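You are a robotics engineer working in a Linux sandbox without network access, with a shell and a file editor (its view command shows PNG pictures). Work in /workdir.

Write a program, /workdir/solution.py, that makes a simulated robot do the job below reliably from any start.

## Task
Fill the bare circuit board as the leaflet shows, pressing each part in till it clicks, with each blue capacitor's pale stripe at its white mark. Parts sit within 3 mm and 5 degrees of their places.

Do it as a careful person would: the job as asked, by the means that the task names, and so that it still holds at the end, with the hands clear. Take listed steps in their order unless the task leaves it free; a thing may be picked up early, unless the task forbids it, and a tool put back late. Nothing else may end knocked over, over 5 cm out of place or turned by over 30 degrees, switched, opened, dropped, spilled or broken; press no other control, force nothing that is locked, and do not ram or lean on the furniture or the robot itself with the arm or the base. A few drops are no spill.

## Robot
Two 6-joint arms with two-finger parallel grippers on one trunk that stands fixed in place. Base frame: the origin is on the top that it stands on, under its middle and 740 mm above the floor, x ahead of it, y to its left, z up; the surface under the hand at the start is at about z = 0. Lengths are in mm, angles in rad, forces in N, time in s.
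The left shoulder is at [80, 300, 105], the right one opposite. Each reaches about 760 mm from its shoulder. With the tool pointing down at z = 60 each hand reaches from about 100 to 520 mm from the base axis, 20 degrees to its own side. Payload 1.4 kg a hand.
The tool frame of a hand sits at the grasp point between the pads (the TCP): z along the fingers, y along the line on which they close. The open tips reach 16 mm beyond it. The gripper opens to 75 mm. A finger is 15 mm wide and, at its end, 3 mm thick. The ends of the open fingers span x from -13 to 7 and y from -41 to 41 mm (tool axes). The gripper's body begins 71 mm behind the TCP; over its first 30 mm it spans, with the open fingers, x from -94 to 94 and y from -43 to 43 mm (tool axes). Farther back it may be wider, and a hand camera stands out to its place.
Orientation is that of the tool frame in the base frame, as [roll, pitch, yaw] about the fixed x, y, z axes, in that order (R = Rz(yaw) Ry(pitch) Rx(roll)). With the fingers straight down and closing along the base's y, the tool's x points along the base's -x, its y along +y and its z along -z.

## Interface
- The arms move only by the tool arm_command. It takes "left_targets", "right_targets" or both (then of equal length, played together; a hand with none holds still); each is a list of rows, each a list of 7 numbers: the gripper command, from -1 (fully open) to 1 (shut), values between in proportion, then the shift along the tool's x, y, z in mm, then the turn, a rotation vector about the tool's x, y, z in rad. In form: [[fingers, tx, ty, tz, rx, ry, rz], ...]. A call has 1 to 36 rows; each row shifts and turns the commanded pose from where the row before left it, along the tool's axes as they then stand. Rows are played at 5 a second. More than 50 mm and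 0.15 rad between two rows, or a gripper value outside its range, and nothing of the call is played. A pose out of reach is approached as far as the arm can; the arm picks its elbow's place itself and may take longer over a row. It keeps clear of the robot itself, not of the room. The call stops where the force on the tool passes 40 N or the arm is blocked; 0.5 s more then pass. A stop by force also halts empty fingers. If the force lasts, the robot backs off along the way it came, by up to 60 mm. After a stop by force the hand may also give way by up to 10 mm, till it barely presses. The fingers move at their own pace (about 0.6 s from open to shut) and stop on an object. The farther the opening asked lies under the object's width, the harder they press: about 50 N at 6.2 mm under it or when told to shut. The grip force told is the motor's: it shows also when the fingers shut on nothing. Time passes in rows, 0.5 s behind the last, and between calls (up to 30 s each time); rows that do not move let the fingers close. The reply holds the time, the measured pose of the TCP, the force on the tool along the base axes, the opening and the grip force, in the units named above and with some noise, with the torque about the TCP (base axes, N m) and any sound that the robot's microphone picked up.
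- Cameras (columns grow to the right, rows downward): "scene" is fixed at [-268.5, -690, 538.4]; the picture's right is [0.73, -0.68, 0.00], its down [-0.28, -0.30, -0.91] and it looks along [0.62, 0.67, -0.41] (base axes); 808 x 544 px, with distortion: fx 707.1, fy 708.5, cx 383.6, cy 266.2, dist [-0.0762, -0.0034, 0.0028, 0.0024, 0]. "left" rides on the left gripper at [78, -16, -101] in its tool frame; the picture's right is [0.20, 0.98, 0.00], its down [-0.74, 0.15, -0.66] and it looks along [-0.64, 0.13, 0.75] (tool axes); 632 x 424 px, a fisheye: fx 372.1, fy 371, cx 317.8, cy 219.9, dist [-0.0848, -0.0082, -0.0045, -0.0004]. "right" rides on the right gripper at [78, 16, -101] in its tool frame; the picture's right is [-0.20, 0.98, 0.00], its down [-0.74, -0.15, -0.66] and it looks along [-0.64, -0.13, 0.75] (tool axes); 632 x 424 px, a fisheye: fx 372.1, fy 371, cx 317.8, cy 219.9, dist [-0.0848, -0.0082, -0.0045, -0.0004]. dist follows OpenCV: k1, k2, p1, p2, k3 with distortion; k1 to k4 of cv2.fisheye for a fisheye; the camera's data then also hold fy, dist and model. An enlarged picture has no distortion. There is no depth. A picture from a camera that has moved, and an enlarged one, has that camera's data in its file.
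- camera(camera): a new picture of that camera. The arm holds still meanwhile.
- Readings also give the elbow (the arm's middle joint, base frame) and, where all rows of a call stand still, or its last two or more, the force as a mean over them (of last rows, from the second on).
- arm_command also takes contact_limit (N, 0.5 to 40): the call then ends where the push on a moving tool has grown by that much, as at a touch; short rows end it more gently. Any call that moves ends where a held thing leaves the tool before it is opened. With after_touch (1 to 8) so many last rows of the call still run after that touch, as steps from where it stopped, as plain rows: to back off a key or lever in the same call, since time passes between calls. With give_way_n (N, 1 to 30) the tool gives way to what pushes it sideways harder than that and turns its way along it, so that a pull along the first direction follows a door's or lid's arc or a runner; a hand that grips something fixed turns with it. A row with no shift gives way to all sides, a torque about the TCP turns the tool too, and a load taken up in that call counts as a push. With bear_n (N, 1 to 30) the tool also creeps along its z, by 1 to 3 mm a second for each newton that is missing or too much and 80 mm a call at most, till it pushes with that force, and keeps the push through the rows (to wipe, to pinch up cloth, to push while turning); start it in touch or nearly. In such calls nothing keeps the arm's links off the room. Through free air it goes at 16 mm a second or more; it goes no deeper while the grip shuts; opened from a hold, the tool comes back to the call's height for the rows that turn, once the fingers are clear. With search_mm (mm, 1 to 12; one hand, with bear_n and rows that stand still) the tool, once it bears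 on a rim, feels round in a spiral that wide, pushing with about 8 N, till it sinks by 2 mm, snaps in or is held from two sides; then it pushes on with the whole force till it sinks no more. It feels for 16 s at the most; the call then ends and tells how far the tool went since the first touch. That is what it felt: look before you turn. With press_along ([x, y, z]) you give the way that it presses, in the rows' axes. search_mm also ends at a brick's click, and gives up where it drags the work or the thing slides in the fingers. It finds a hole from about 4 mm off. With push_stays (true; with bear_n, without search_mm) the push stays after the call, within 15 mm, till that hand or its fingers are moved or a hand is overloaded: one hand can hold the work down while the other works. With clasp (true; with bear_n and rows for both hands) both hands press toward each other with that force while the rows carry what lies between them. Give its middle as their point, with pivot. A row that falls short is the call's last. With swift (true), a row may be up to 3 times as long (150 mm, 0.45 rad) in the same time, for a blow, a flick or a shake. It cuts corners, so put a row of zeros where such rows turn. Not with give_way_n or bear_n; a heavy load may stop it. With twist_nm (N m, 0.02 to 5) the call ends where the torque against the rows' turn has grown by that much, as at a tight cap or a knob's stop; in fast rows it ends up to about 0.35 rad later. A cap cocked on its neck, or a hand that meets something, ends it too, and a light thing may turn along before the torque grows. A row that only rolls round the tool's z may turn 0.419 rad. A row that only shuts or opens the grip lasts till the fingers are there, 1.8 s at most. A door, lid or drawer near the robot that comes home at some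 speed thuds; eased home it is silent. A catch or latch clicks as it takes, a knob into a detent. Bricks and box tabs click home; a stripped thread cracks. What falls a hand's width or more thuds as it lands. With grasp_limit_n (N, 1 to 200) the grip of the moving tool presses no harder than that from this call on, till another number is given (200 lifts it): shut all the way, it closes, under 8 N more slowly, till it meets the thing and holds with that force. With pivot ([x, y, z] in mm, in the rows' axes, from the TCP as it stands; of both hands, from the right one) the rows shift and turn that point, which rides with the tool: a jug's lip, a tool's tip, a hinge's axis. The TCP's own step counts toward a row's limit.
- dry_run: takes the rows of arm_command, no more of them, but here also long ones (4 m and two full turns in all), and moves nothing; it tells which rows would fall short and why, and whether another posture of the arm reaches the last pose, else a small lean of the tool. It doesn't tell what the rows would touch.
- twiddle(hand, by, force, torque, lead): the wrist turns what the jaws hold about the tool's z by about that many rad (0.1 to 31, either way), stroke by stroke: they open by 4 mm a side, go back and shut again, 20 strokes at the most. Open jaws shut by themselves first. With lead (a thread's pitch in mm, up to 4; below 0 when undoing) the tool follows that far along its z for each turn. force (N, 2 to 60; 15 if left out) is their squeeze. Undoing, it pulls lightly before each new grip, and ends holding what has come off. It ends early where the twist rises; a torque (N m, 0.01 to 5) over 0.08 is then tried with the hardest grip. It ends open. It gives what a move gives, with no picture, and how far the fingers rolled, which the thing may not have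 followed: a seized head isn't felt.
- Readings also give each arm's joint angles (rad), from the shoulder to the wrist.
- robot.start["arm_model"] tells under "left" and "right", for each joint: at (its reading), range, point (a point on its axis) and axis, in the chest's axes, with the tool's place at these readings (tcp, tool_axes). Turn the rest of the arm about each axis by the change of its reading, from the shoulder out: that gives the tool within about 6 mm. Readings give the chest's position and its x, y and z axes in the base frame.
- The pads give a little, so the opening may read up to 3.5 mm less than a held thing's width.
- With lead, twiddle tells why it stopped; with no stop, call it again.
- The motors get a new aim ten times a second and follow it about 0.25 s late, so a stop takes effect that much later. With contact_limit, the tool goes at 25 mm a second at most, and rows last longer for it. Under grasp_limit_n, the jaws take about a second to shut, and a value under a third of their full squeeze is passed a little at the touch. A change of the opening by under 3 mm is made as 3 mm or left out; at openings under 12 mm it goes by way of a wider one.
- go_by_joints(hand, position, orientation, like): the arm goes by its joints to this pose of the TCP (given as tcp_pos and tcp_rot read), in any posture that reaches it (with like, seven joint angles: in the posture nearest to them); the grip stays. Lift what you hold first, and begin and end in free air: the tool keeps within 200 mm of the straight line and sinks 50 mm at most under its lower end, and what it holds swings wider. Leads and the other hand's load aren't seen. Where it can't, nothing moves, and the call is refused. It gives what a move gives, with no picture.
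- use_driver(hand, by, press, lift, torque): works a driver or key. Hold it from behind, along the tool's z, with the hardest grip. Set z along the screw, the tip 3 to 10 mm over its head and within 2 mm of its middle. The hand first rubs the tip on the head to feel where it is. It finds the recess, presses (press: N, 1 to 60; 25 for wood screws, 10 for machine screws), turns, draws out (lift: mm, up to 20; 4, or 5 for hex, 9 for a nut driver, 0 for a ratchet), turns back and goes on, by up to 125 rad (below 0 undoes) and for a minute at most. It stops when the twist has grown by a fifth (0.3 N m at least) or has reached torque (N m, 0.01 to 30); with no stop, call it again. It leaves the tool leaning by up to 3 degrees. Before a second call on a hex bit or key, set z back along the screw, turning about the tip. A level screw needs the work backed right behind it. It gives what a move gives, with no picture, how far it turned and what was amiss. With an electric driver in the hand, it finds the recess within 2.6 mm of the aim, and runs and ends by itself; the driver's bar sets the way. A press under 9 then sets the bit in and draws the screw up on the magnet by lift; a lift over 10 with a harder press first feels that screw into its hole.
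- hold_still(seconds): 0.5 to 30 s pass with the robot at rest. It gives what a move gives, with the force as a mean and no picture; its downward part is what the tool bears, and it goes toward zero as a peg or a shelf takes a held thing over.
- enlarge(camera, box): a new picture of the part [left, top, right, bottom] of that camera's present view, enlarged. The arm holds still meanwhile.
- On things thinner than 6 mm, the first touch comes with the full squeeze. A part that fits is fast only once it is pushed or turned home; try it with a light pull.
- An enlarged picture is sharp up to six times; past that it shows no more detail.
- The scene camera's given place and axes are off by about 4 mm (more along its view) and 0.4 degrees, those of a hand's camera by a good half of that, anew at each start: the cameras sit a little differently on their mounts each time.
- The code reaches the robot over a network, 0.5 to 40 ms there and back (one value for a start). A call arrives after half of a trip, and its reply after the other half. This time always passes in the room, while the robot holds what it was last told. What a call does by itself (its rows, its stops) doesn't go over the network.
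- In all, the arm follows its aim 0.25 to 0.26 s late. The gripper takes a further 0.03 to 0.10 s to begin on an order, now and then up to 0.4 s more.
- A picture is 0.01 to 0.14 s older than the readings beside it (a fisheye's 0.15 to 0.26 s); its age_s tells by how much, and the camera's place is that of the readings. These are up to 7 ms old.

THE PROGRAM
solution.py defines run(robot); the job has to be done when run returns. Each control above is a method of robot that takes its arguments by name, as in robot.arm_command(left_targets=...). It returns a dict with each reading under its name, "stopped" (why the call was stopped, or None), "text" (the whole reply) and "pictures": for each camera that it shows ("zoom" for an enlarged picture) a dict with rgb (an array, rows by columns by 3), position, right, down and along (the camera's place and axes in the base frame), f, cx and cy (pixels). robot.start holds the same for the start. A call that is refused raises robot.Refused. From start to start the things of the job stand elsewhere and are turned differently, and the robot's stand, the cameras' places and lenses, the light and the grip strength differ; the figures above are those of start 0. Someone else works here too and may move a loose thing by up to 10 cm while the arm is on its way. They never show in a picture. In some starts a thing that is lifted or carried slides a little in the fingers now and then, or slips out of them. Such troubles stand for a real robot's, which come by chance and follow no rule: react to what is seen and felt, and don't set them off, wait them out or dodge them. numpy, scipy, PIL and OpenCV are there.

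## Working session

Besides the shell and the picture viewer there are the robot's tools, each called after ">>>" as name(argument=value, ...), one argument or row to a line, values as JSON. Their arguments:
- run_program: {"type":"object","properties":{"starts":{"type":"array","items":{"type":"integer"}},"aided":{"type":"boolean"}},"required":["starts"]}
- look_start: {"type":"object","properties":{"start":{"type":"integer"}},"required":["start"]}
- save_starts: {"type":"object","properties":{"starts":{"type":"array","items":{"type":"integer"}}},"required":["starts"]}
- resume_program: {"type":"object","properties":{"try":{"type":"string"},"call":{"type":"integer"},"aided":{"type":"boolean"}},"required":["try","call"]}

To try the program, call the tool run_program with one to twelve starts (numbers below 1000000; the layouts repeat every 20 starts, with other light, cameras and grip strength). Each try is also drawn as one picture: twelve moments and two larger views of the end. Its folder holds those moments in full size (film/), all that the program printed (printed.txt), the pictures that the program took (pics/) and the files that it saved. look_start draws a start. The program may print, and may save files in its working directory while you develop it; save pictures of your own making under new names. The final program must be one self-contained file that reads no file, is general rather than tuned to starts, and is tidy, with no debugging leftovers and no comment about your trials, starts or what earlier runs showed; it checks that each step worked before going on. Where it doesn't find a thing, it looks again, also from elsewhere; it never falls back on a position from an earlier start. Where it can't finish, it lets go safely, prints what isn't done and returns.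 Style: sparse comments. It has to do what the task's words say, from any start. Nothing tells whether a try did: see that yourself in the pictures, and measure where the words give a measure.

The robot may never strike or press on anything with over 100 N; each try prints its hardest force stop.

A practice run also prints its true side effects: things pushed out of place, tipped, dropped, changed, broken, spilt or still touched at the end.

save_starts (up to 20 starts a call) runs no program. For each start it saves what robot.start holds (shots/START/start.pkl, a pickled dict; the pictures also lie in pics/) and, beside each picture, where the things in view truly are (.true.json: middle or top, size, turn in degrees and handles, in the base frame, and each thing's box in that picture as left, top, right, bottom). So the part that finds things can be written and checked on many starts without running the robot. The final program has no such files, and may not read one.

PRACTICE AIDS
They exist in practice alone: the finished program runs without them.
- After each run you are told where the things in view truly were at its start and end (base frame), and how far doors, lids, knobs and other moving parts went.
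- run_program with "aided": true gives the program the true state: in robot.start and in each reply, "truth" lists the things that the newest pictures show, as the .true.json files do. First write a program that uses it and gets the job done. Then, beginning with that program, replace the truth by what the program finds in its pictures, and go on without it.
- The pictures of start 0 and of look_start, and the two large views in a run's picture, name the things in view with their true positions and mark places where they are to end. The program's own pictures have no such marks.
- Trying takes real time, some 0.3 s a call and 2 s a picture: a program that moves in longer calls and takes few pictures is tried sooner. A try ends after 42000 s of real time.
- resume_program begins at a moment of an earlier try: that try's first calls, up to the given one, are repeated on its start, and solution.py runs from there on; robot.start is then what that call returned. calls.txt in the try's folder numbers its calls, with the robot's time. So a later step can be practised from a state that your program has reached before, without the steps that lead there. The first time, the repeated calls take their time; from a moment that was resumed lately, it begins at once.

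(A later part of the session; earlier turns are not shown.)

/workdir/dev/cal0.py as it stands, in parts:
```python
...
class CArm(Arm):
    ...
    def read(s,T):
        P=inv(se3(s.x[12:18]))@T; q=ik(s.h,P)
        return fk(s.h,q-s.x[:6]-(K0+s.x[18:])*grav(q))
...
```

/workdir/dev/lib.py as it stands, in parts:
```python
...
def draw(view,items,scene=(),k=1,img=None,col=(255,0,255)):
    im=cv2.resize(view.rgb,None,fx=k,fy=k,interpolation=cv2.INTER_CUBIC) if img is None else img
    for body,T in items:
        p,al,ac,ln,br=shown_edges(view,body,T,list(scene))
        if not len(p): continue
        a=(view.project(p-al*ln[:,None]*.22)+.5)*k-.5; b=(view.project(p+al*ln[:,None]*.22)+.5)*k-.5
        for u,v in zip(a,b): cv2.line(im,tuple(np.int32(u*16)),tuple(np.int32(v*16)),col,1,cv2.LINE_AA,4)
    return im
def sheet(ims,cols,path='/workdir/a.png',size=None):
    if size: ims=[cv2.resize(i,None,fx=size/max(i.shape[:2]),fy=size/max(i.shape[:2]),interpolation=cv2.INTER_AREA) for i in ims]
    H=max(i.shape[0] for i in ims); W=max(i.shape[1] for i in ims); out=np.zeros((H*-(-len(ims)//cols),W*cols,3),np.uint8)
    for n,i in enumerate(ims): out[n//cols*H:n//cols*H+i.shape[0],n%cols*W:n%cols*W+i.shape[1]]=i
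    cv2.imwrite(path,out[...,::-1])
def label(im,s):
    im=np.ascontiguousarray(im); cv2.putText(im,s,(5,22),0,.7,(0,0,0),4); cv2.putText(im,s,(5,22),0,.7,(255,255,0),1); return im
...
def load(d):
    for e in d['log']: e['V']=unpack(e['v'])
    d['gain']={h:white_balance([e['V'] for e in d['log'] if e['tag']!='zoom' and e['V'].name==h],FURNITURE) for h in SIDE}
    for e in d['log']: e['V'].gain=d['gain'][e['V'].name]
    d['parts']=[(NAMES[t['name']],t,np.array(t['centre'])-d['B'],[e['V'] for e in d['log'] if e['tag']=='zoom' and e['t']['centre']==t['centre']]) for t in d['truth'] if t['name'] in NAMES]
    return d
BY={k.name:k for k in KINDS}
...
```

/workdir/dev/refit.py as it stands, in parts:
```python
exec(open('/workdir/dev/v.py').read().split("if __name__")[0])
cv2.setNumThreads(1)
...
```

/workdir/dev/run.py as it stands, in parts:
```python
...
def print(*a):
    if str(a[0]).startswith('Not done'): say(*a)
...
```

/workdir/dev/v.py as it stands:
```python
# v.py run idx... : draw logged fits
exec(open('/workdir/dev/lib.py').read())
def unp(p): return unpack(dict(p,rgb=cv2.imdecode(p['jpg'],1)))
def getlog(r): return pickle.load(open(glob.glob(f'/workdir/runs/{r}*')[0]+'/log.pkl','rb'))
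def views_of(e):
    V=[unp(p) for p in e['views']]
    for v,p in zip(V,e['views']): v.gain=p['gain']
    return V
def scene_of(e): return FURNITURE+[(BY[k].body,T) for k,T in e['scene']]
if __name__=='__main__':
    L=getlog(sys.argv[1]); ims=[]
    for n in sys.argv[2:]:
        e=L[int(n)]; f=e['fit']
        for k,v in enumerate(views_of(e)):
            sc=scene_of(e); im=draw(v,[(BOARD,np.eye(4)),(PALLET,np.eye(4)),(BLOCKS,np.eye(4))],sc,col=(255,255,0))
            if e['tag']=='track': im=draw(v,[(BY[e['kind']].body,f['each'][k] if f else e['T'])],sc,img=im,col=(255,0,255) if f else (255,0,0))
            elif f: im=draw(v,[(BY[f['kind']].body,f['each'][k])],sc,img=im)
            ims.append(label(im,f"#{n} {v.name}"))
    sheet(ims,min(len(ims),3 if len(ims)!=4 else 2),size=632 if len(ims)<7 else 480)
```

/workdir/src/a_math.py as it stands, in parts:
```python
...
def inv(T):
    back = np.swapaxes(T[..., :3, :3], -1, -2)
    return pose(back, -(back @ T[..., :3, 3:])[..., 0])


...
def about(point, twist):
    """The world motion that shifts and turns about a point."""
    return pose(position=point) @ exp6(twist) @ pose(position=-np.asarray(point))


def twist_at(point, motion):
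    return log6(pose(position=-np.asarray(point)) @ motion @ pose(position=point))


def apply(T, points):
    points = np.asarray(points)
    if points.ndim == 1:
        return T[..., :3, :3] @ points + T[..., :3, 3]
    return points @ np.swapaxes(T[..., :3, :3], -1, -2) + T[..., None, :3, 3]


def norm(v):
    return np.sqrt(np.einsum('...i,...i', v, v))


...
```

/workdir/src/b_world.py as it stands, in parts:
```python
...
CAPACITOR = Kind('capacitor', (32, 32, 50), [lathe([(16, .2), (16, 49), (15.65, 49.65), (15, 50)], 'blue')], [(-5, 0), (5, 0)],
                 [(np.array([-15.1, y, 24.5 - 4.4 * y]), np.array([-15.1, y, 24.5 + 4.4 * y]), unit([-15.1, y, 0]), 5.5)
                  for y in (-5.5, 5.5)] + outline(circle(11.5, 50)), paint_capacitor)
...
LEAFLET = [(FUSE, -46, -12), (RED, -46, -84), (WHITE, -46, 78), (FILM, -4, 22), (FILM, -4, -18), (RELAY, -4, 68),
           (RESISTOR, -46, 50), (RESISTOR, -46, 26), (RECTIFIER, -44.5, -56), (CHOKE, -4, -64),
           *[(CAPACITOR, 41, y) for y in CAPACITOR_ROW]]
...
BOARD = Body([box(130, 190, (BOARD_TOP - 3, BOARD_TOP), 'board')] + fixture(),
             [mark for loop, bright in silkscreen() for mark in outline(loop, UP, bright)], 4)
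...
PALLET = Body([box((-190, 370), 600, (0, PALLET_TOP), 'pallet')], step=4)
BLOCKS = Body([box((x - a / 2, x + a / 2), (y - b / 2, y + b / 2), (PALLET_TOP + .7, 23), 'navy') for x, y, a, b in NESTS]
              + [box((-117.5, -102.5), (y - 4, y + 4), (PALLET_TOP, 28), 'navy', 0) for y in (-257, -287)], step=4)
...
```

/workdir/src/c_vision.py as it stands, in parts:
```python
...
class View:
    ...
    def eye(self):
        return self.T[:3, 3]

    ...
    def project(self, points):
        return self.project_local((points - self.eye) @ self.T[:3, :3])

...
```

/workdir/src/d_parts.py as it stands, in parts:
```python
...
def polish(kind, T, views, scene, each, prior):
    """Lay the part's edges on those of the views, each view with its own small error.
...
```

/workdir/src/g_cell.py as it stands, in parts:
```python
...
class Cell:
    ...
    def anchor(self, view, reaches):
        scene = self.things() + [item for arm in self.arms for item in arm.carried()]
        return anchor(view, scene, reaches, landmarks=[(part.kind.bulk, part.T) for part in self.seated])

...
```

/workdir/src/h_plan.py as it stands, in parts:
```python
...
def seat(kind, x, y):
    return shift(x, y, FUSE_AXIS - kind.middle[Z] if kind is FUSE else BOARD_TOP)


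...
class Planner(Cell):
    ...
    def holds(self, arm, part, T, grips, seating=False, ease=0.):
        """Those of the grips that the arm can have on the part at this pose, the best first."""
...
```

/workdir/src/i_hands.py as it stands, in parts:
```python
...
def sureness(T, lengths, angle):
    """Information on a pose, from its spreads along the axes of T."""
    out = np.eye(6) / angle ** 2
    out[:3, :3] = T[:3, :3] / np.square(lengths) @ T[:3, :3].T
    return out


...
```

```bash
cd /workdir && python - <<'E'
import json,glob
seen={}
for f in sorted(glob.glob('shots/*/pics/*scene.true.json')):
    d=json.load(open(f)); d=d if isinstance(d,list) else d.get('things',d)
    for t in d:
        seen.setdefault(t['name'],t)
for t in seen.values(): print({k:v for k,v in t.items() if k not in('box',)})
E
awk '$1>=1132 && $1<=1480' runs/026_start25/trace.txt | grep -v ' width\| settle\| press' | cut -c1-130 | head -120
```

```text
{'name': 'cartridge fuse', 'centre': [470.0, -222.0, 20.0], 'size': [38.0, 10.0, 10.0], 'yaw': 106.0, 'tilt': 0, 'foot_top_z': [15.0, 25.0]}
{'name': 'white header', 'centre': [179.0, 164.0, 20.0], 'size': [20.0, 10.0, 18.0], 'yaw': -83.0, 'tilt': 90, 'foot_top_z': [15.0, 25.0]}
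{'name': 'red header', 'centre': [153.0, -103.0, 9.0], 'size': [12.0, 10.0, 18.0], 'yaw': -90.0, 'tilt': 180, 'foot_top_z': [0.0, 19.0]}
{'name': 'film capacitor', 'centre': [316.0, 172.0, 21.0], 'size': [26.0, 11.0, 26.0], 'yaw': 111.0, 'tilt': 90, 'foot_top_z': [15.0, 26.0]}
{'name': 'power relay', 'centre': [214.0, 109.0, 29.0], 'size': [32.0, 27.0, 26.0], 'yaw': 132.0, 'tilt': 90, 'foot_top_z': [15.0, 42.0]}
{'name': 'cement resistor', 'centre': [211.0, -85.0, 20.0], 'size': [14.0, 10.0, 30.0], 'yaw': 135.0, 'tilt': 90, 'foot_top_z': [15.0, 25.0]}
{'name': 'finned rectifier', 'centre': [263.0, 37.0, 23.0], 'size': [30.0, 15.0, 38.0], 'yaw': -13.0, 'tilt': 90, 'foot_top_z': [15.0, 30.0]}
{'name': 'ring choke', 'centre': [462.0, -33.0, 25.0], 'size': [34.0, 22.0, 41.0], 'yaw': -112.0, 'tilt': 97, 'foot_top_z': [11.0, 38.0]}
{'name': 'electrolytic capacitor', 'centre': [408.0, 144.0, 31.0], 'size': [32.0, 32.0, 56.0], 'yaw': 47.0, 'tilt': 90, 'foot_top_z': [14.0, 48.0]}
{'name': 'bare board', 'centre': [353.0, -70.0, 38.0], 'size': [190.0, 130.0, 14.0], 'yaw': -90.0, 'tilt': 0, 'foot_top_z': [31.0, 45.0]}
{'name': 'board kit pallet', 'centre': [443.0, -70.0, 20.0], 'size': [600.0, 560.0, 39.0], 'yaw': -90.0, 'tilt': 0, 'foot_top_z': [0.0, 39.0]}
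{'name': 'leaflet', 'centre': [664.0, -70.0, 148.0], 'size': [420.0, 193.0, 265.0], 'yaw': -90.0, 'tilt': 0, 'foot_top_z': [15.0, 280.0]}
1132 plan capacitor 0 rl 3.0 2s
1132  pick t=2039
1134    fit #194 e0.53 c0.78 [ 0.6  0.1 -1.8  3.2 -3.2 -0.1]
1147    fit #195 e0.48 c0.69 [-0.  -0.2  2.7  0.5 -0.9 -1. ]
1147 plan capacitor 0.7 rl 2.6 0s
1147  hand_over t=2059
1151    fit #196 e0.51 c0.33 [-0.3  0.1 -0.7 -5.9  5.3  3.4] [-0.2 -0.1  0.1 -5.9  5.3  3.3]
1165    fit #197 e0.62 c-0.01 [ 0.7 -2.9  0.2 -2.5  2.5  2.1]
1166 plan capacitor 0.7 l 1.0 0s
1166  insert t=2091
1170    sight #198 left [-0.7  0.5 -0.3  0.1 -0.1  0.1] [-0.6  0.5 -0.3]
1171    sight #199 right [-0.1  0.1 -0.2 -0.  -0.1  0.2] [-0.1  0.1 -0.2]
1174    fit #200 e0.46 c0.31 [ 0.2 -1.   2.8  0.7  0.2 -3.6] [ 0.2 -1.   2.9  0.6  0.2 -3.6]
1174   peck [1.8 3.3 7.9] [1.7 2.8 7.9] [ 1.4 -0.  -3.1]
1177    fit #201 e0.41 c0.34 [ 0.1 -0.1  0.2  0.1 -0.3 -0. ] [ 0.1 -0.2  0.3  0.1 -0.3 -0. ]
1177   peck [ 0.8 -0.1  7.1] [ 0.8 -0.1  7.3] [-0.3 -0.7  0.5]
1180    fit #202 e0.44 c0.33 [-0.1  0.1 -0.1  0.   0.1  0.3] [-0.   0.1 -0.  -0.   0.2  0.3]
1180   peck [ 0.  -0.1  7.1] [ 0.  -0.   7.2] [ 0.  -0.1  0.2]
1183    fit #203 e0.43 c0.32 [ 0.   0.1 -0.   0.2 -0.1  0.2] [ 0.1  0.   0.1  0.2 -0.1  0.2]
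1183   peck [-0.1 -0.   7.1] [-0.1  0.   7.1] [0.5 0.  0.2]
1186    fit #204 e0.43 c0.34 [ 0.  -0.  -0.   0.  -0.1 -0. ] [ 0.1 -0.   0.1  0.  -0.1 -0. ]
1186   peck [1.2 0.1 7.3] [1.2 0.1 7.3] [ 0.2 -0.2  0. ]
1189    fit #205 e0.42 c0.35 [-0.  -0.1  0.1 -0.2  0.1  0.2] [ 0.  -0.1  0.1 -0.2  0.1  0.2]
1189   peck [-0.4  0.   7.2] [-0.4  0.1  7.2] [-0.4  0.1  0.4]
1192    fit #206 e0.41 c0.35 [ 0.   0.1  0.   0.4 -0.2 -3.1] [ 0.1  0.1  0.1  0.4 -0.2 -3.1]
1192   peck [-0.8  0.3  7.2] [-0.8 -0.3  7.2] [ 0.4 -0.1 -3.5]
1195    fit #207 e0.41 c0.35 [-0.   0.  -0.1 -0.  -0.  -3.4] [ 0.   0.  -0.  -0.1 -0.  -3.4]
1195   peck [0.5 0.4 5.5] [ 0.4 -0.3  5.5] [ 0.3  0.  -4.1]
1198    fit #208 e0.40 c0.40 [ 0.9  0.2 -0.5  0.2 -2.3 -0.7] [ 0.9  0.2 -0.5  0.2 -2.3 -0.7]
1198   peck [ 2.7 -2.7  5.2] [ 2.6 -3.   5.6] [ 0.  -2.4 -1.9]
1201    fit #209 e0.42 c0.37 [-0.9 -0.4  0.3 -1.2  2.6  1.9] [-0.9 -0.3  0.4 -1.3  2.6  1.9]
1201   peck [-1.5  0.1  6.1] [-1.5  0.3  5.8] [-1.   1.8  1.3]
1204    fit #210 e0.42 c0.34 [-0.1 -0.3  0.  -1.6  0.1 -2. ] [-0.  -0.3  0.1 -1.7  0.1 -2. ]
1204   peck [-0.4  0.2  6.9] [-0.4 -0.   6.7] [-1.8  0.7 -1.5]
1208    fit #211 e0.45 c0.27 [ 0.  -0.  -0.  -0.   0.  -0.8] [ 0.   0.   0.1 -0.1  0.  -0.8]
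1208   probe [-0.5  0.9  5.1] [-0.5  0.4  5. ] [-1.2  0.8 -2.6]
1209 SETBACK the capacitor has shifted in the fingers
1209  recover t=2163
1213    fit #212 e0.61 c0.38 [-0.1  0.3 -0.8 -0.1  0.1  1.3]
1213 plan capacitor 0.7 lr>put 1.4 3s
1213  hand_over t=2168
1218    fit #213 e0.66 c0.31 [ 1.2  0.8 -1.2 -0.8  0.7  0.1] [ 0.1 -0.1  0.  -0.7  0.7  0.1]
1234    fit #214 e0.61 c0.77 [-1.5 -0.7  1.6 -2.2  1.8  1. ]
1235 plan capacitor 0.7 rl 2.3 0s
1235  hand_over t=2206
1239    fit #215 e0.64 c0.53 [-0.5 -0.8 -0.5 -0.2 -0.1 -0.5] [-0.1 -0.  -0.  -0.  -0.1 -0.1]
1255    fit #216 e0.61 c0.08 [-0.2  0.3 -0.4  0.   0.4 -0.5]
1256 plan capacitor 0.7 l 1.0 0s
1256  insert t=2235
1260    sight #217 left [-0.2 -0.1 -0.3  0.2 -0.2 -0. ] [-0.1 -0.1 -0.3]
1261    sight #218 right [-0.2  0.1  0.   0.  -0.1 -0. ] [-0.2  0.1 -0. ]
1264    fit #219 e0.43 c0.34 [ 0.1 -0.2  0.7  0.1 -0.2 -0.5] [ 0.1 -0.2  0.8  0.1 -0.2 -0.5]
1264   peck [2.5 3.7 5.6] [2.5 3.7 5.6] [ 0.9 -0.1 -0. ]
1267    fit #220 e0.44 c0.36 [-0.  -0.1  0.2 -0.4  0.1 -0.8] [ 0.1 -0.1  0.3 -0.5  0.1 -0.8]
1267   peck [-1.   0.1  5.5] [-1.  -0.   5.6] [-0.4 -0.3 -0.7]
1270    fit #221 e0.42 c0.38 [ 0.3 -0.2  0.  -0.3 -0.6  0.3] [ 0.4 -0.1  0.1 -0.4 -0.6  0.3]
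1270   peck [ 1.1 -0.3  6. ] [ 1.1 -0.2  6.1] [-0.5 -0.8  0.2]
1273    fit #222 e0.45 c0.39 [ 0.3 -0.1 -0.2 -0.3 -0.9 -3.2] [ 0.4  0.  -0.1 -0.4 -0.8 -3.2]
1273   peck [ 1.4 -0.2  5.6] [ 1.4 -0.8  5.8] [-0.5 -1.2 -3.1]
1276    fit #223 e0.41 c0.39 [ 0.1 -0.1 -0.  -0.2 -0.3 -0.2] [ 0.1 -0.   0.  -0.3 -0.3 -0.2]
1276   peck [ 0.5 -0.5  6.5] [ 0.5 -0.7  6.6] [-0.6 -0.4 -1. ]
1279    fit #224 e0.39 c0.41 [ 0.  -0.1 -0.2 -0.4 -0.1 -0.2] [ 0.1  0.  -0.2 -0.4 -0.  -0.2]
1279   peck [ 0.4 -0.8  6.6] [ 0.4 -0.9  6.7] [-0.6 -0.4 -0.6]
1282    fit #225 e0.44 c0.43 [ 0.1 -0.  -0.1 -0.2 -0.   2. ] [ 0.1  0.1 -0.1 -0.2 -0.   2. ]
1282   peck [ 0.2 -1.4  5.4] [ 0.2 -1.1  5.4] [-0.2 -0.2  2. ]
1285    fit #226 e0.42 c0.39 [-0.  -0.2  0.  -0.7  0.  -1.7] [ 0.  -0.1  0.1 -0.8  0.1 -1.7]
1285   peck [ 0.5 -0.8  5.8] [ 0.5 -1.   5.7] [-0.8  0.3 -1.1]
1288    fit #227 e0.41 c0.40 [ 0.1 -0.2 -0.1 -0.7  0.  10.3] [ 0.1 -0.1 -0.  -0.8  0.1 10.3]
1288   peck [ 0.7 -1.8  5.7] [ 0.5 -0.1  5.7] [-1.2 -0.1 10. ]
1288 SETBACK the capacitor has shifted in the fingers
1288  recover t=2290
1293    fit #228 e0.57 c0.44 [-0.9  0.6 -0.2  1.3  1.8 -2. ]
1293 plan capacitor 0.7 l 0.9 0s
1293  insert t=2297
1298    sight #229 left [-0.   0.4 -0.4  0.2 -0.1 -0. ] [-0.   0.3 -0.3]
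1299    sight #230 right [-0.3  0.2 -0.1  0.  -0.2 -0.1] [-0.3  0.2 -0.1]
1302    fit #231 e0.45 c0.30 [ 0.  -0.2  0.7  0.   0.2  1.4] [ 0.1 -0.2  0.8 -0.   0.2  1.4]
1302   peck [0.9 2.5 6.6] [0.9 2.8 6.6] [1.2 0.1 1.7]
1305    fit #232 e0.42 c0.29 [-0.  -0.1 -0.  -0.4  0.1  1.8] [ 0.  -0.1  0.1 -0.4  0.1  1.8]
1305   peck [ 0.3 -0.2  7. ] [0.3 0.2 7.1] [-1.  -0.4  2.4]
1308    fit #233 e0.39 c0.37 [ 0.5 -1.  -0.3 -3.9 -1.1 -7.4] [ 0.5 -1.  -0.3 -3.9 -1.1 -7.4]
1308   peck [ 2.1 -0.1  6.4] [ 2.  -1.3  6.6] [-3.9 -1.1 -7.1]
1308 SETBACK the capacitor has shifted in the fingers
1308  recover t=2326
1313    fit #234 e0.57 c0.46 [-0.8  0.7 -1.   0.5  2.1  0. ]
1313  set_aside t=2333
1313  put_down t=2333
1321    fit #235 e0.62 c0.44 [-3.4  0.1 -0.2 -1.5 -2.1  1.4]
1321 plan capacitor 0 r 0.6 2s
1321  pick t=2352
1324    fit #236 e0.57 c0.35 [ 0.2  0.  -0.8 -1.9  1.2  5.4]
1332    fit #237 e0.63 c0.31 [ 1.   0.6  0.2  2.3 -1.4 -7.1]
1332 plan capacitor 0.7 r 0.0 0s
1332  insert t=2373
1336    sight #238 right [-0.5  0.4 -0.4 -0.   0.1  0.2] [-0.5  0.3 -0.4]
1337    sight #239 left [-0.   0.2  0.4 -0.1 -0.  -0.1] [-0.   0.2  0.4]
1340    fit #240 e0.48 c0.30 [ 0.4 -0.9  1.   0.   0.1  3.1] [ 0.4 -1.   1.   0.   0.1  3.1]
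1340   peck [-2.8  1.8  7. ] [-2.8  2.4  6.9] [0.5 0.7 3.3]
1343    fit #241 e0.44 c0.35 [ 0.  -0.1  0.  -0.2 -0.  -0.6] [ 0.1 -0.1  0.  -0.2  0.  -0.6]
1343   peck [-0.2 -0.3  7. ] [-0.2 -0.4  7. ] [ 0.2 -0.2 -0.6]
1346    fit #242 e0.46 c0.34 [ 0.   0.  -0.  -0.  -0.   0.1] [ 0.1 -0.  -0.1 -0.  -0.   0. ]
1346   peck [-0.8 -0.4  6.6] [-0.8 -0.4  6.7] [-0.1 -0.2  0.2]
1349    fit #243 e0.45 c0.34 [ 0.  -0.1 -0.  -0.6 -0.3  0.7] [ 0.1 -0.2 -0.1 -0.6 -0.3  0.7]
1349   peck [ 1.3 -0.7  6.5] [ 1.3 -0.6  6.5] [-0.7 -0.4  0.6]
1352    fit #244 e0.47 c0.33 [-0.   0.1  0.  -0.2 -0.   0.4] [ 0.1  0.1 -0.  -0.2 -0.   0.4]
1352   peck [-0.4 -0.5  6.9] [-0.4 -0.3  7. ] [-0.4 -0.3  0.8]
1356    fit #245 e0.48 c0.33 [ 0.  -0.1  0.1  0.  -0.   0.5] [ 0.1 -0.1  0.1  0.   0.   0.5]
1356   probe [-0.5 -0.6  5. ] [-0.5 -0.3  5. ] [-0.2 -0.3  1.9]
1360    fit #246 e0.46 c0.34 [ 0.   0.1 -0.1 -1.1 -0.5 -1.5] [ 0.1  0.  -0.2 -1.1 -0.5 -1.5]
1360   peck [ 0.6 -0.2  7.1] [ 0.6 -0.3  7.2] [-0.9 -0.5 -0.8]
1363    fit #247 e0.46 c0.34 [-0.  -0.   0.   0.1  0.   1.5] [ 0.1 -0.1 -0.   0.1  0.   1.5]
1363   peck [-0.4 -0.4  7. ] [-0.4 -0.1  7. ] [-0.5  0.2  1.3]
1367    fit #248 e0.48 c0.32 [ 0.1 -0.1  0.1 -0.1 -0.1 -2.3] [ 0.1 -0.2  0.1 -0.1 -0.1 -2.3]
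1367   probe [-0.5 -0.4  5. ] [-0.5 -0.4  5. ] [-0.5  0.2 -0.2]
1371    fit #249 e0.45 c0.37 [ 0.1 -0.1 -0.1 -2.3 -1.  -2.4] [ 0.1 -0.1 -0.1 -2.3 -1.  -2.4]
1371   peck [ 0.9 -0.   6.8] [ 0.9 -0.8  7.1] [-2.3 -1.3 -4.4]
1374    fit #250 e0.47 c0.33 [ 0.  -0.1  0.1  0.7  0.2  1. ] [ 0.1 -0.2  0.   0.7  0.2  1. ]
1374   peck [ 0.7 -0.5  6.9] [ 0.7 -0.5  7. ] [ 0.2 -0.1 -0.1]
1377    fit #251 e0.46 c0.33 [-0.1  0.1 -0.   0.3  0.1  1.6] [ 0.  -0.  -0.1  0.3  0.1  1.5]
1377   peck [-0.5  1.4  5.5] [-0.5  1.7  5.4] [0.6 0.1 1.6]
```

```bash
cd /workdir && ls runs/026_start25/pics | wc -l; ls runs/026_start25/pics | tail -8; ls runs/026_start25/film | head -20; python dev/v.py 026_start25 202 219 220
```

```text
1068
988_zoom.json
988_zoom.png
989_zoom.json
989_zoom.png
998_zoom.json
998_zoom.png
999_zoom.json
999_zoom.png
00_0s.png
01_57s.png
02_149s.png
03_254s.png
04_404s.png
05_623s.png
06_951s.png
07_1172s.png
08_1448s.png
09_1784s.png
10_2437s.png
11_2712s.png
```

View /workdir/a.png

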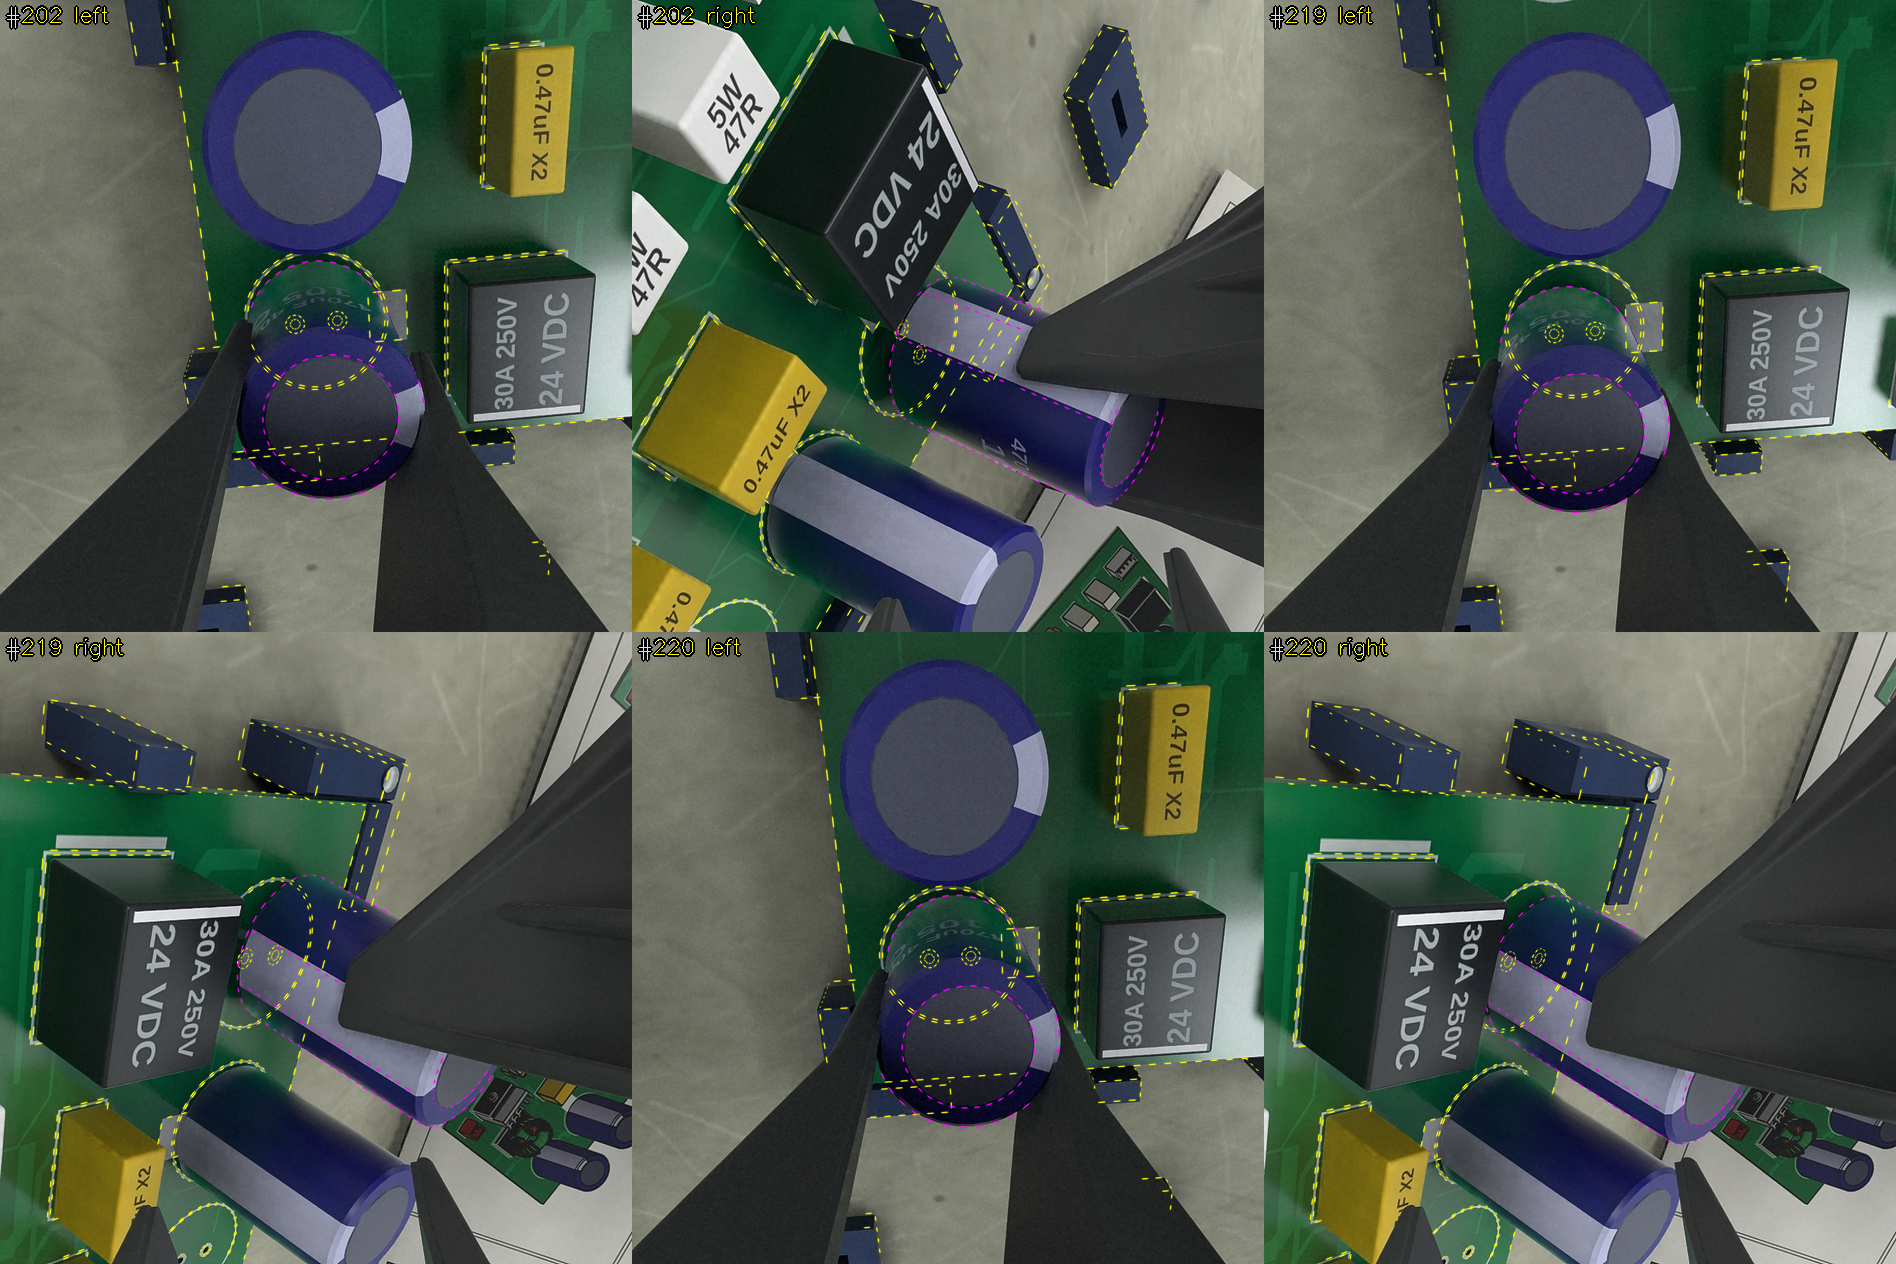

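```bash
cd /workdir && cat > dev/seatbias.py <<'E'
exec(open('/workdir/dev/v.py').read().split("if __name__")[0])
res={}
for r in sys.argv[1:]:
    L=getlog(r)
    for n,e in enumerate(L):
        if e['tag']!='track' or len(e['views'])<2 or n%2: continue
        V=None
        for k,T in e['scene']:
            kind=BY[k]
            if not any(kind is p[0] and norm(T[:3,3]-seat(*p)[:3,3])<.1 for p in LEAFLET): continue
            V=V or views_of(e); c=apply(T,kind.middle)
            if not all(v.holds(v.project(apply(T,kind.bulk.corners))).mean()>.9 for v in V): continue
            sc=[(b,U) for b,U in scene_of(e) if U is not T]+[(BY[e['kind']].body,e['fit']['T'] if e['fit'] else e['T'])]
            P,each,ag,ln=polish(kind,T,V,sc,[T]*2,(T,sureness(np.eye(4),(2,2,2),.05)))
            if ag>.35*ln and ln>100: res.setdefault(k,[]).append(np.r_[twist_at(c,P@inv(T))*np.repeat([1,57.3],3),ag/ln])
for k,v in res.items(): print(k,len(v),np.median(v,0),np.std(v,0))
E
python dev/seatbias.py 026_start25 026_start47
```

```text
white header 13 [ 0.13 -0.03 -0.01 -0.09  0.06 -0.35  0.7 ] [0.16 0.77 1.11 0.93 1.49 0.19 0.08]
film capacitor 18 [-0.03  0.15 -0.   -0.99 -0.01  0.    0.56] [0.14 0.23 0.11 1.   0.94 0.72 0.1 ]
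resistor 4 [ 0.11 -0.04 -0.11 -1.56  0.18 -1.28  0.51] [0.04 0.07 0.26 0.54 0.74 0.83 0.02]
red header 18 [ 0.35 -0.77  1.05 -1.02 -0.83 -0.13  0.85] [0.19 0.43 0.51 0.48 0.58 0.17 0.1 ]
rectifier 15 [-0.09 -0.02 -0.09 -0.24  0.12  0.37  0.65] [0.04 0.13 0.09 0.16 0.14 0.12 0.02]
choke 9 [-0.17  0.48 -0.07 -0.42  1.32  0.05  0.46] [0.1  0.16 0.36 0.53 0.8  0.11 0.06]
relay 13 [ 0.05 -0.02 -0.12  0.04 -0.09  0.19  0.53] [0.13 0.13 0.15 0.7  0.28 0.39 0.05]
capacitor 19 [-0.04 -0.03 -0.1  -0.07  0.22  1.65  0.56] [0.13 0.13 0.09 0.37 0.52 2.74 0.06]
```

```bash
cd /workdir && cat > dev/t.py <<'E'
exec(open('/workdir/dev/v.py').read().split("if __name__")[0])
L=getlog('026_start25')
ims=[]
for n,k in((218,0),(219,1)):
    e=L[n]; v=views_of(e)[k]; sc=scene_of(e); T0=v.T.copy()
    seated=[(BY[kk].bulk,T) for kk,T in e['scene'] if abs(T[2,3]-35)<3 and abs(T[0,3])<60]
    im=draw(v,[(BOARD,np.eye(4)),(PALLET,np.eye(4)),(BLOCKS,np.eye(4))],sc,col=(255,255,0),k=1.5)
    ims.append(draw(v,seated,sc,img=im,k=1.5))
    for t in range(8):
        c=np.array([41,63,40.])
        v.T=about(c,np.random.normal(0,1,6)*np.repeat([1.5,.015],3)*(t>0))@T0; v.sureness=np.diag(np.repeat([5,.02],3)**-2.)
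        a=anchor(v,sc,(5,4,3,3,2,1.2,.8,.6),landmarks=seated)
        print(n,a and (round(a[1]),round(a[2],2)),twist_at(c,v.T@inv(T0))*np.repeat([1,57.3],3))
sheet(ims,2)
E
python dev/t.py
```

```text
218 (1440, np.float64(0.45)) [ 0.05 -0.01 -0.02  0.   -0.03 -0.  ]
218 (1404, np.float64(0.45)) [ 0.08 -0.03  0.05  0.07 -0.16  0.  ]
218 (1433, np.float64(0.44)) [ 0.14 -0.1  -0.17 -0.05 -0.02 -0.01]
218 (1430, np.float64(0.45)) [ 0.03  0.    0.02  0.02 -0.05 -0.01]
218 (1443, np.float64(0.45)) [-0.01  0.03  0.05  0.02 -0.03 -0.01]
218 (1435, np.float64(0.45)) [-0.08  0.08  0.11  0.03 -0.02 -0.02]
218 (1417, np.float64(0.45)) [ 0.01  0.   -0.01 -0.   -0.03  0.  ]
218 (1419, np.float64(0.45)) [ 0.12 -0.04  0.04  0.09 -0.17 -0.01]
219 (696, np.float64(0.5)) [-0.02  0.01  0.01 -0.    0.04 -0.01]
219 (681, np.float64(0.5)) [-0.05  0.03  0.04  0.01  0.06 -0.  ]
219 (668, np.float64(0.5)) [ 0.05 -0.03 -0.05 -0.04  0.01 -0.06]
219 (549, np.float64(0.38)) [ 0.34 -0.34 -0.28  0.08 -0.02  0.09]
219 (702, np.float64(0.5)) [-0.   -0.   -0.01 -0.01  0.03 -0.02]
219 (663, np.float64(0.47)) [ 0.09 -0.1  -0.09  0.   -0.05 -0.02]
219 (689, np.float64(0.51)) [-0.   -0.01 -0.01 -0.   -0.02 -0.02]
219 (683, np.float64(0.5)) [-0.07  0.03  0.05  0.01  0.02  0.  ]
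```

View /workdir/a.png

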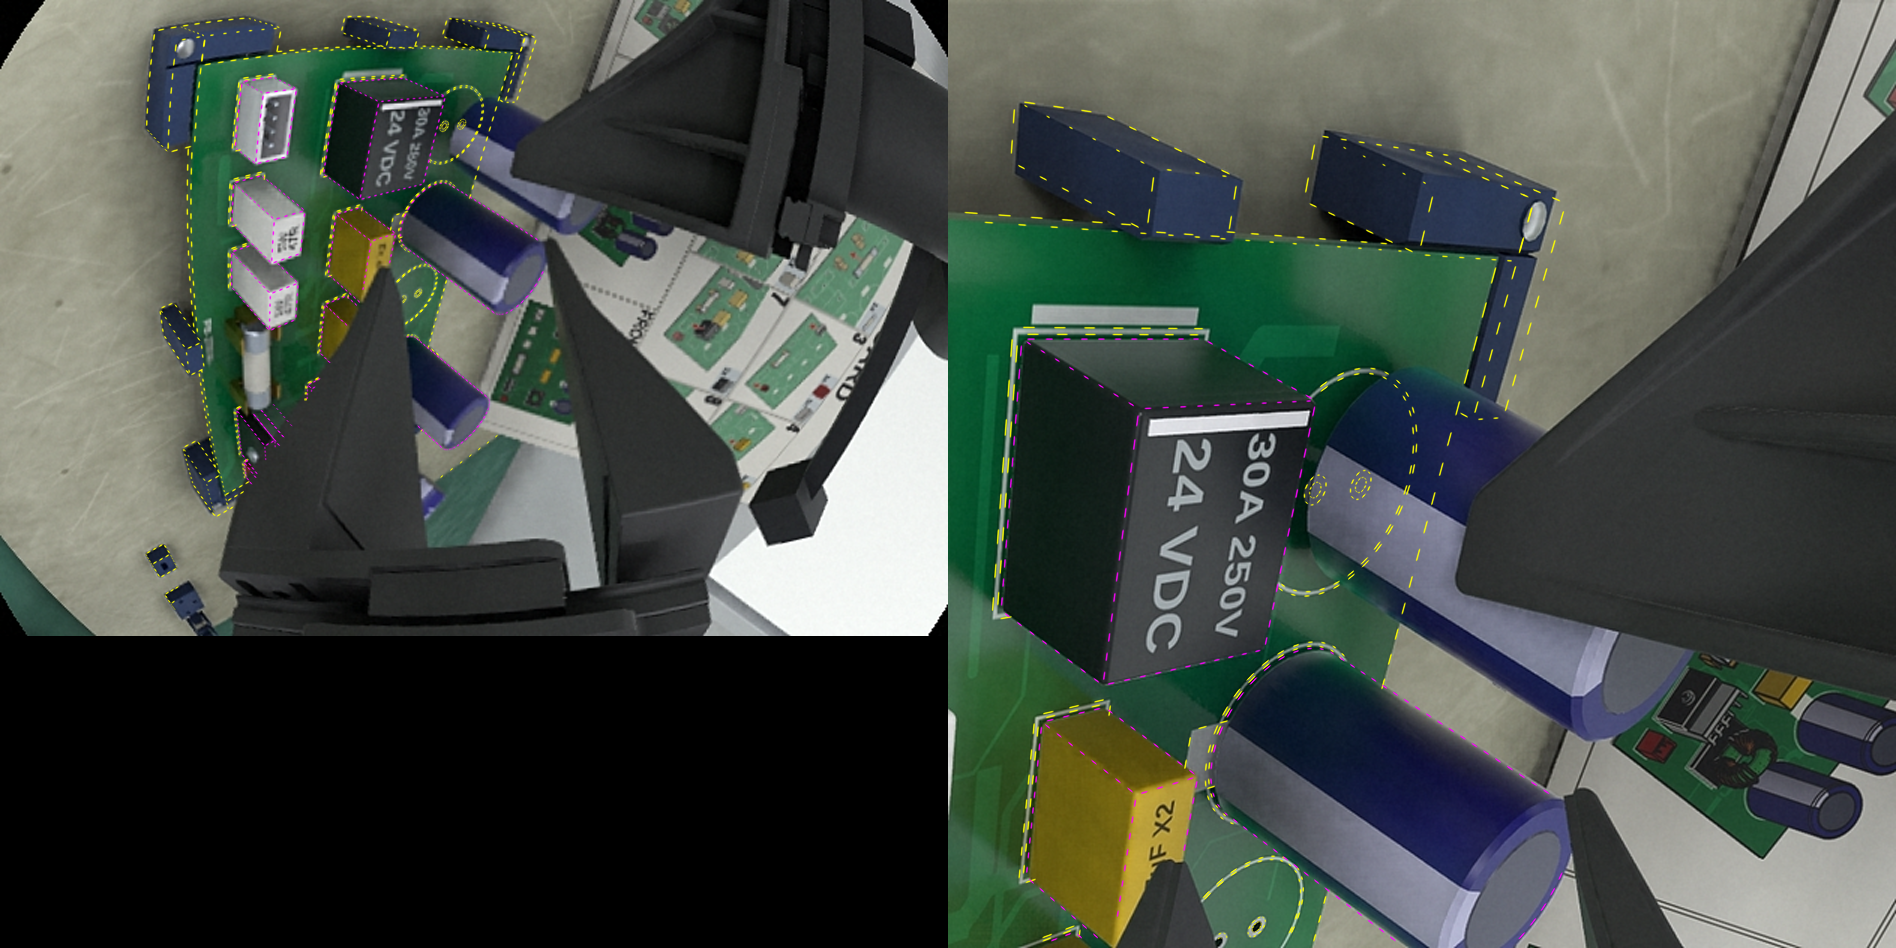

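```bash
cd /workdir && cat > dev/t.py <<'E'
exec(open('/workdir/dev/v.py').read().split("if __name__")[0])
L=getlog('026_start25')
ims=[]
for n,k,T in((202,1,seat(*LEAFLET[11])),(219,1,seat(*LEAFLET[11])),(202,0,seat(*LEAFLET[11])),(202,1,None),(206,1,None),(206,0,None)):
    e=L[n]; v=views_of(e)[k]; T=e['fit']['each'][k] if T is None else T
    im=draw(v,[(CAPACITOR.body,T)],[],k=2.2); p=v.project(apply(T,CAPACITOR.middle+(-6,0,0)))*2.2
    im=cv2.getRectSubPix(im,(630,560),tuple(map(float,p))); ims.append(label(im,f'{n} {k}'))
sheet(ims,3)
E
python dev/t.py
```

```text
(no output)
```

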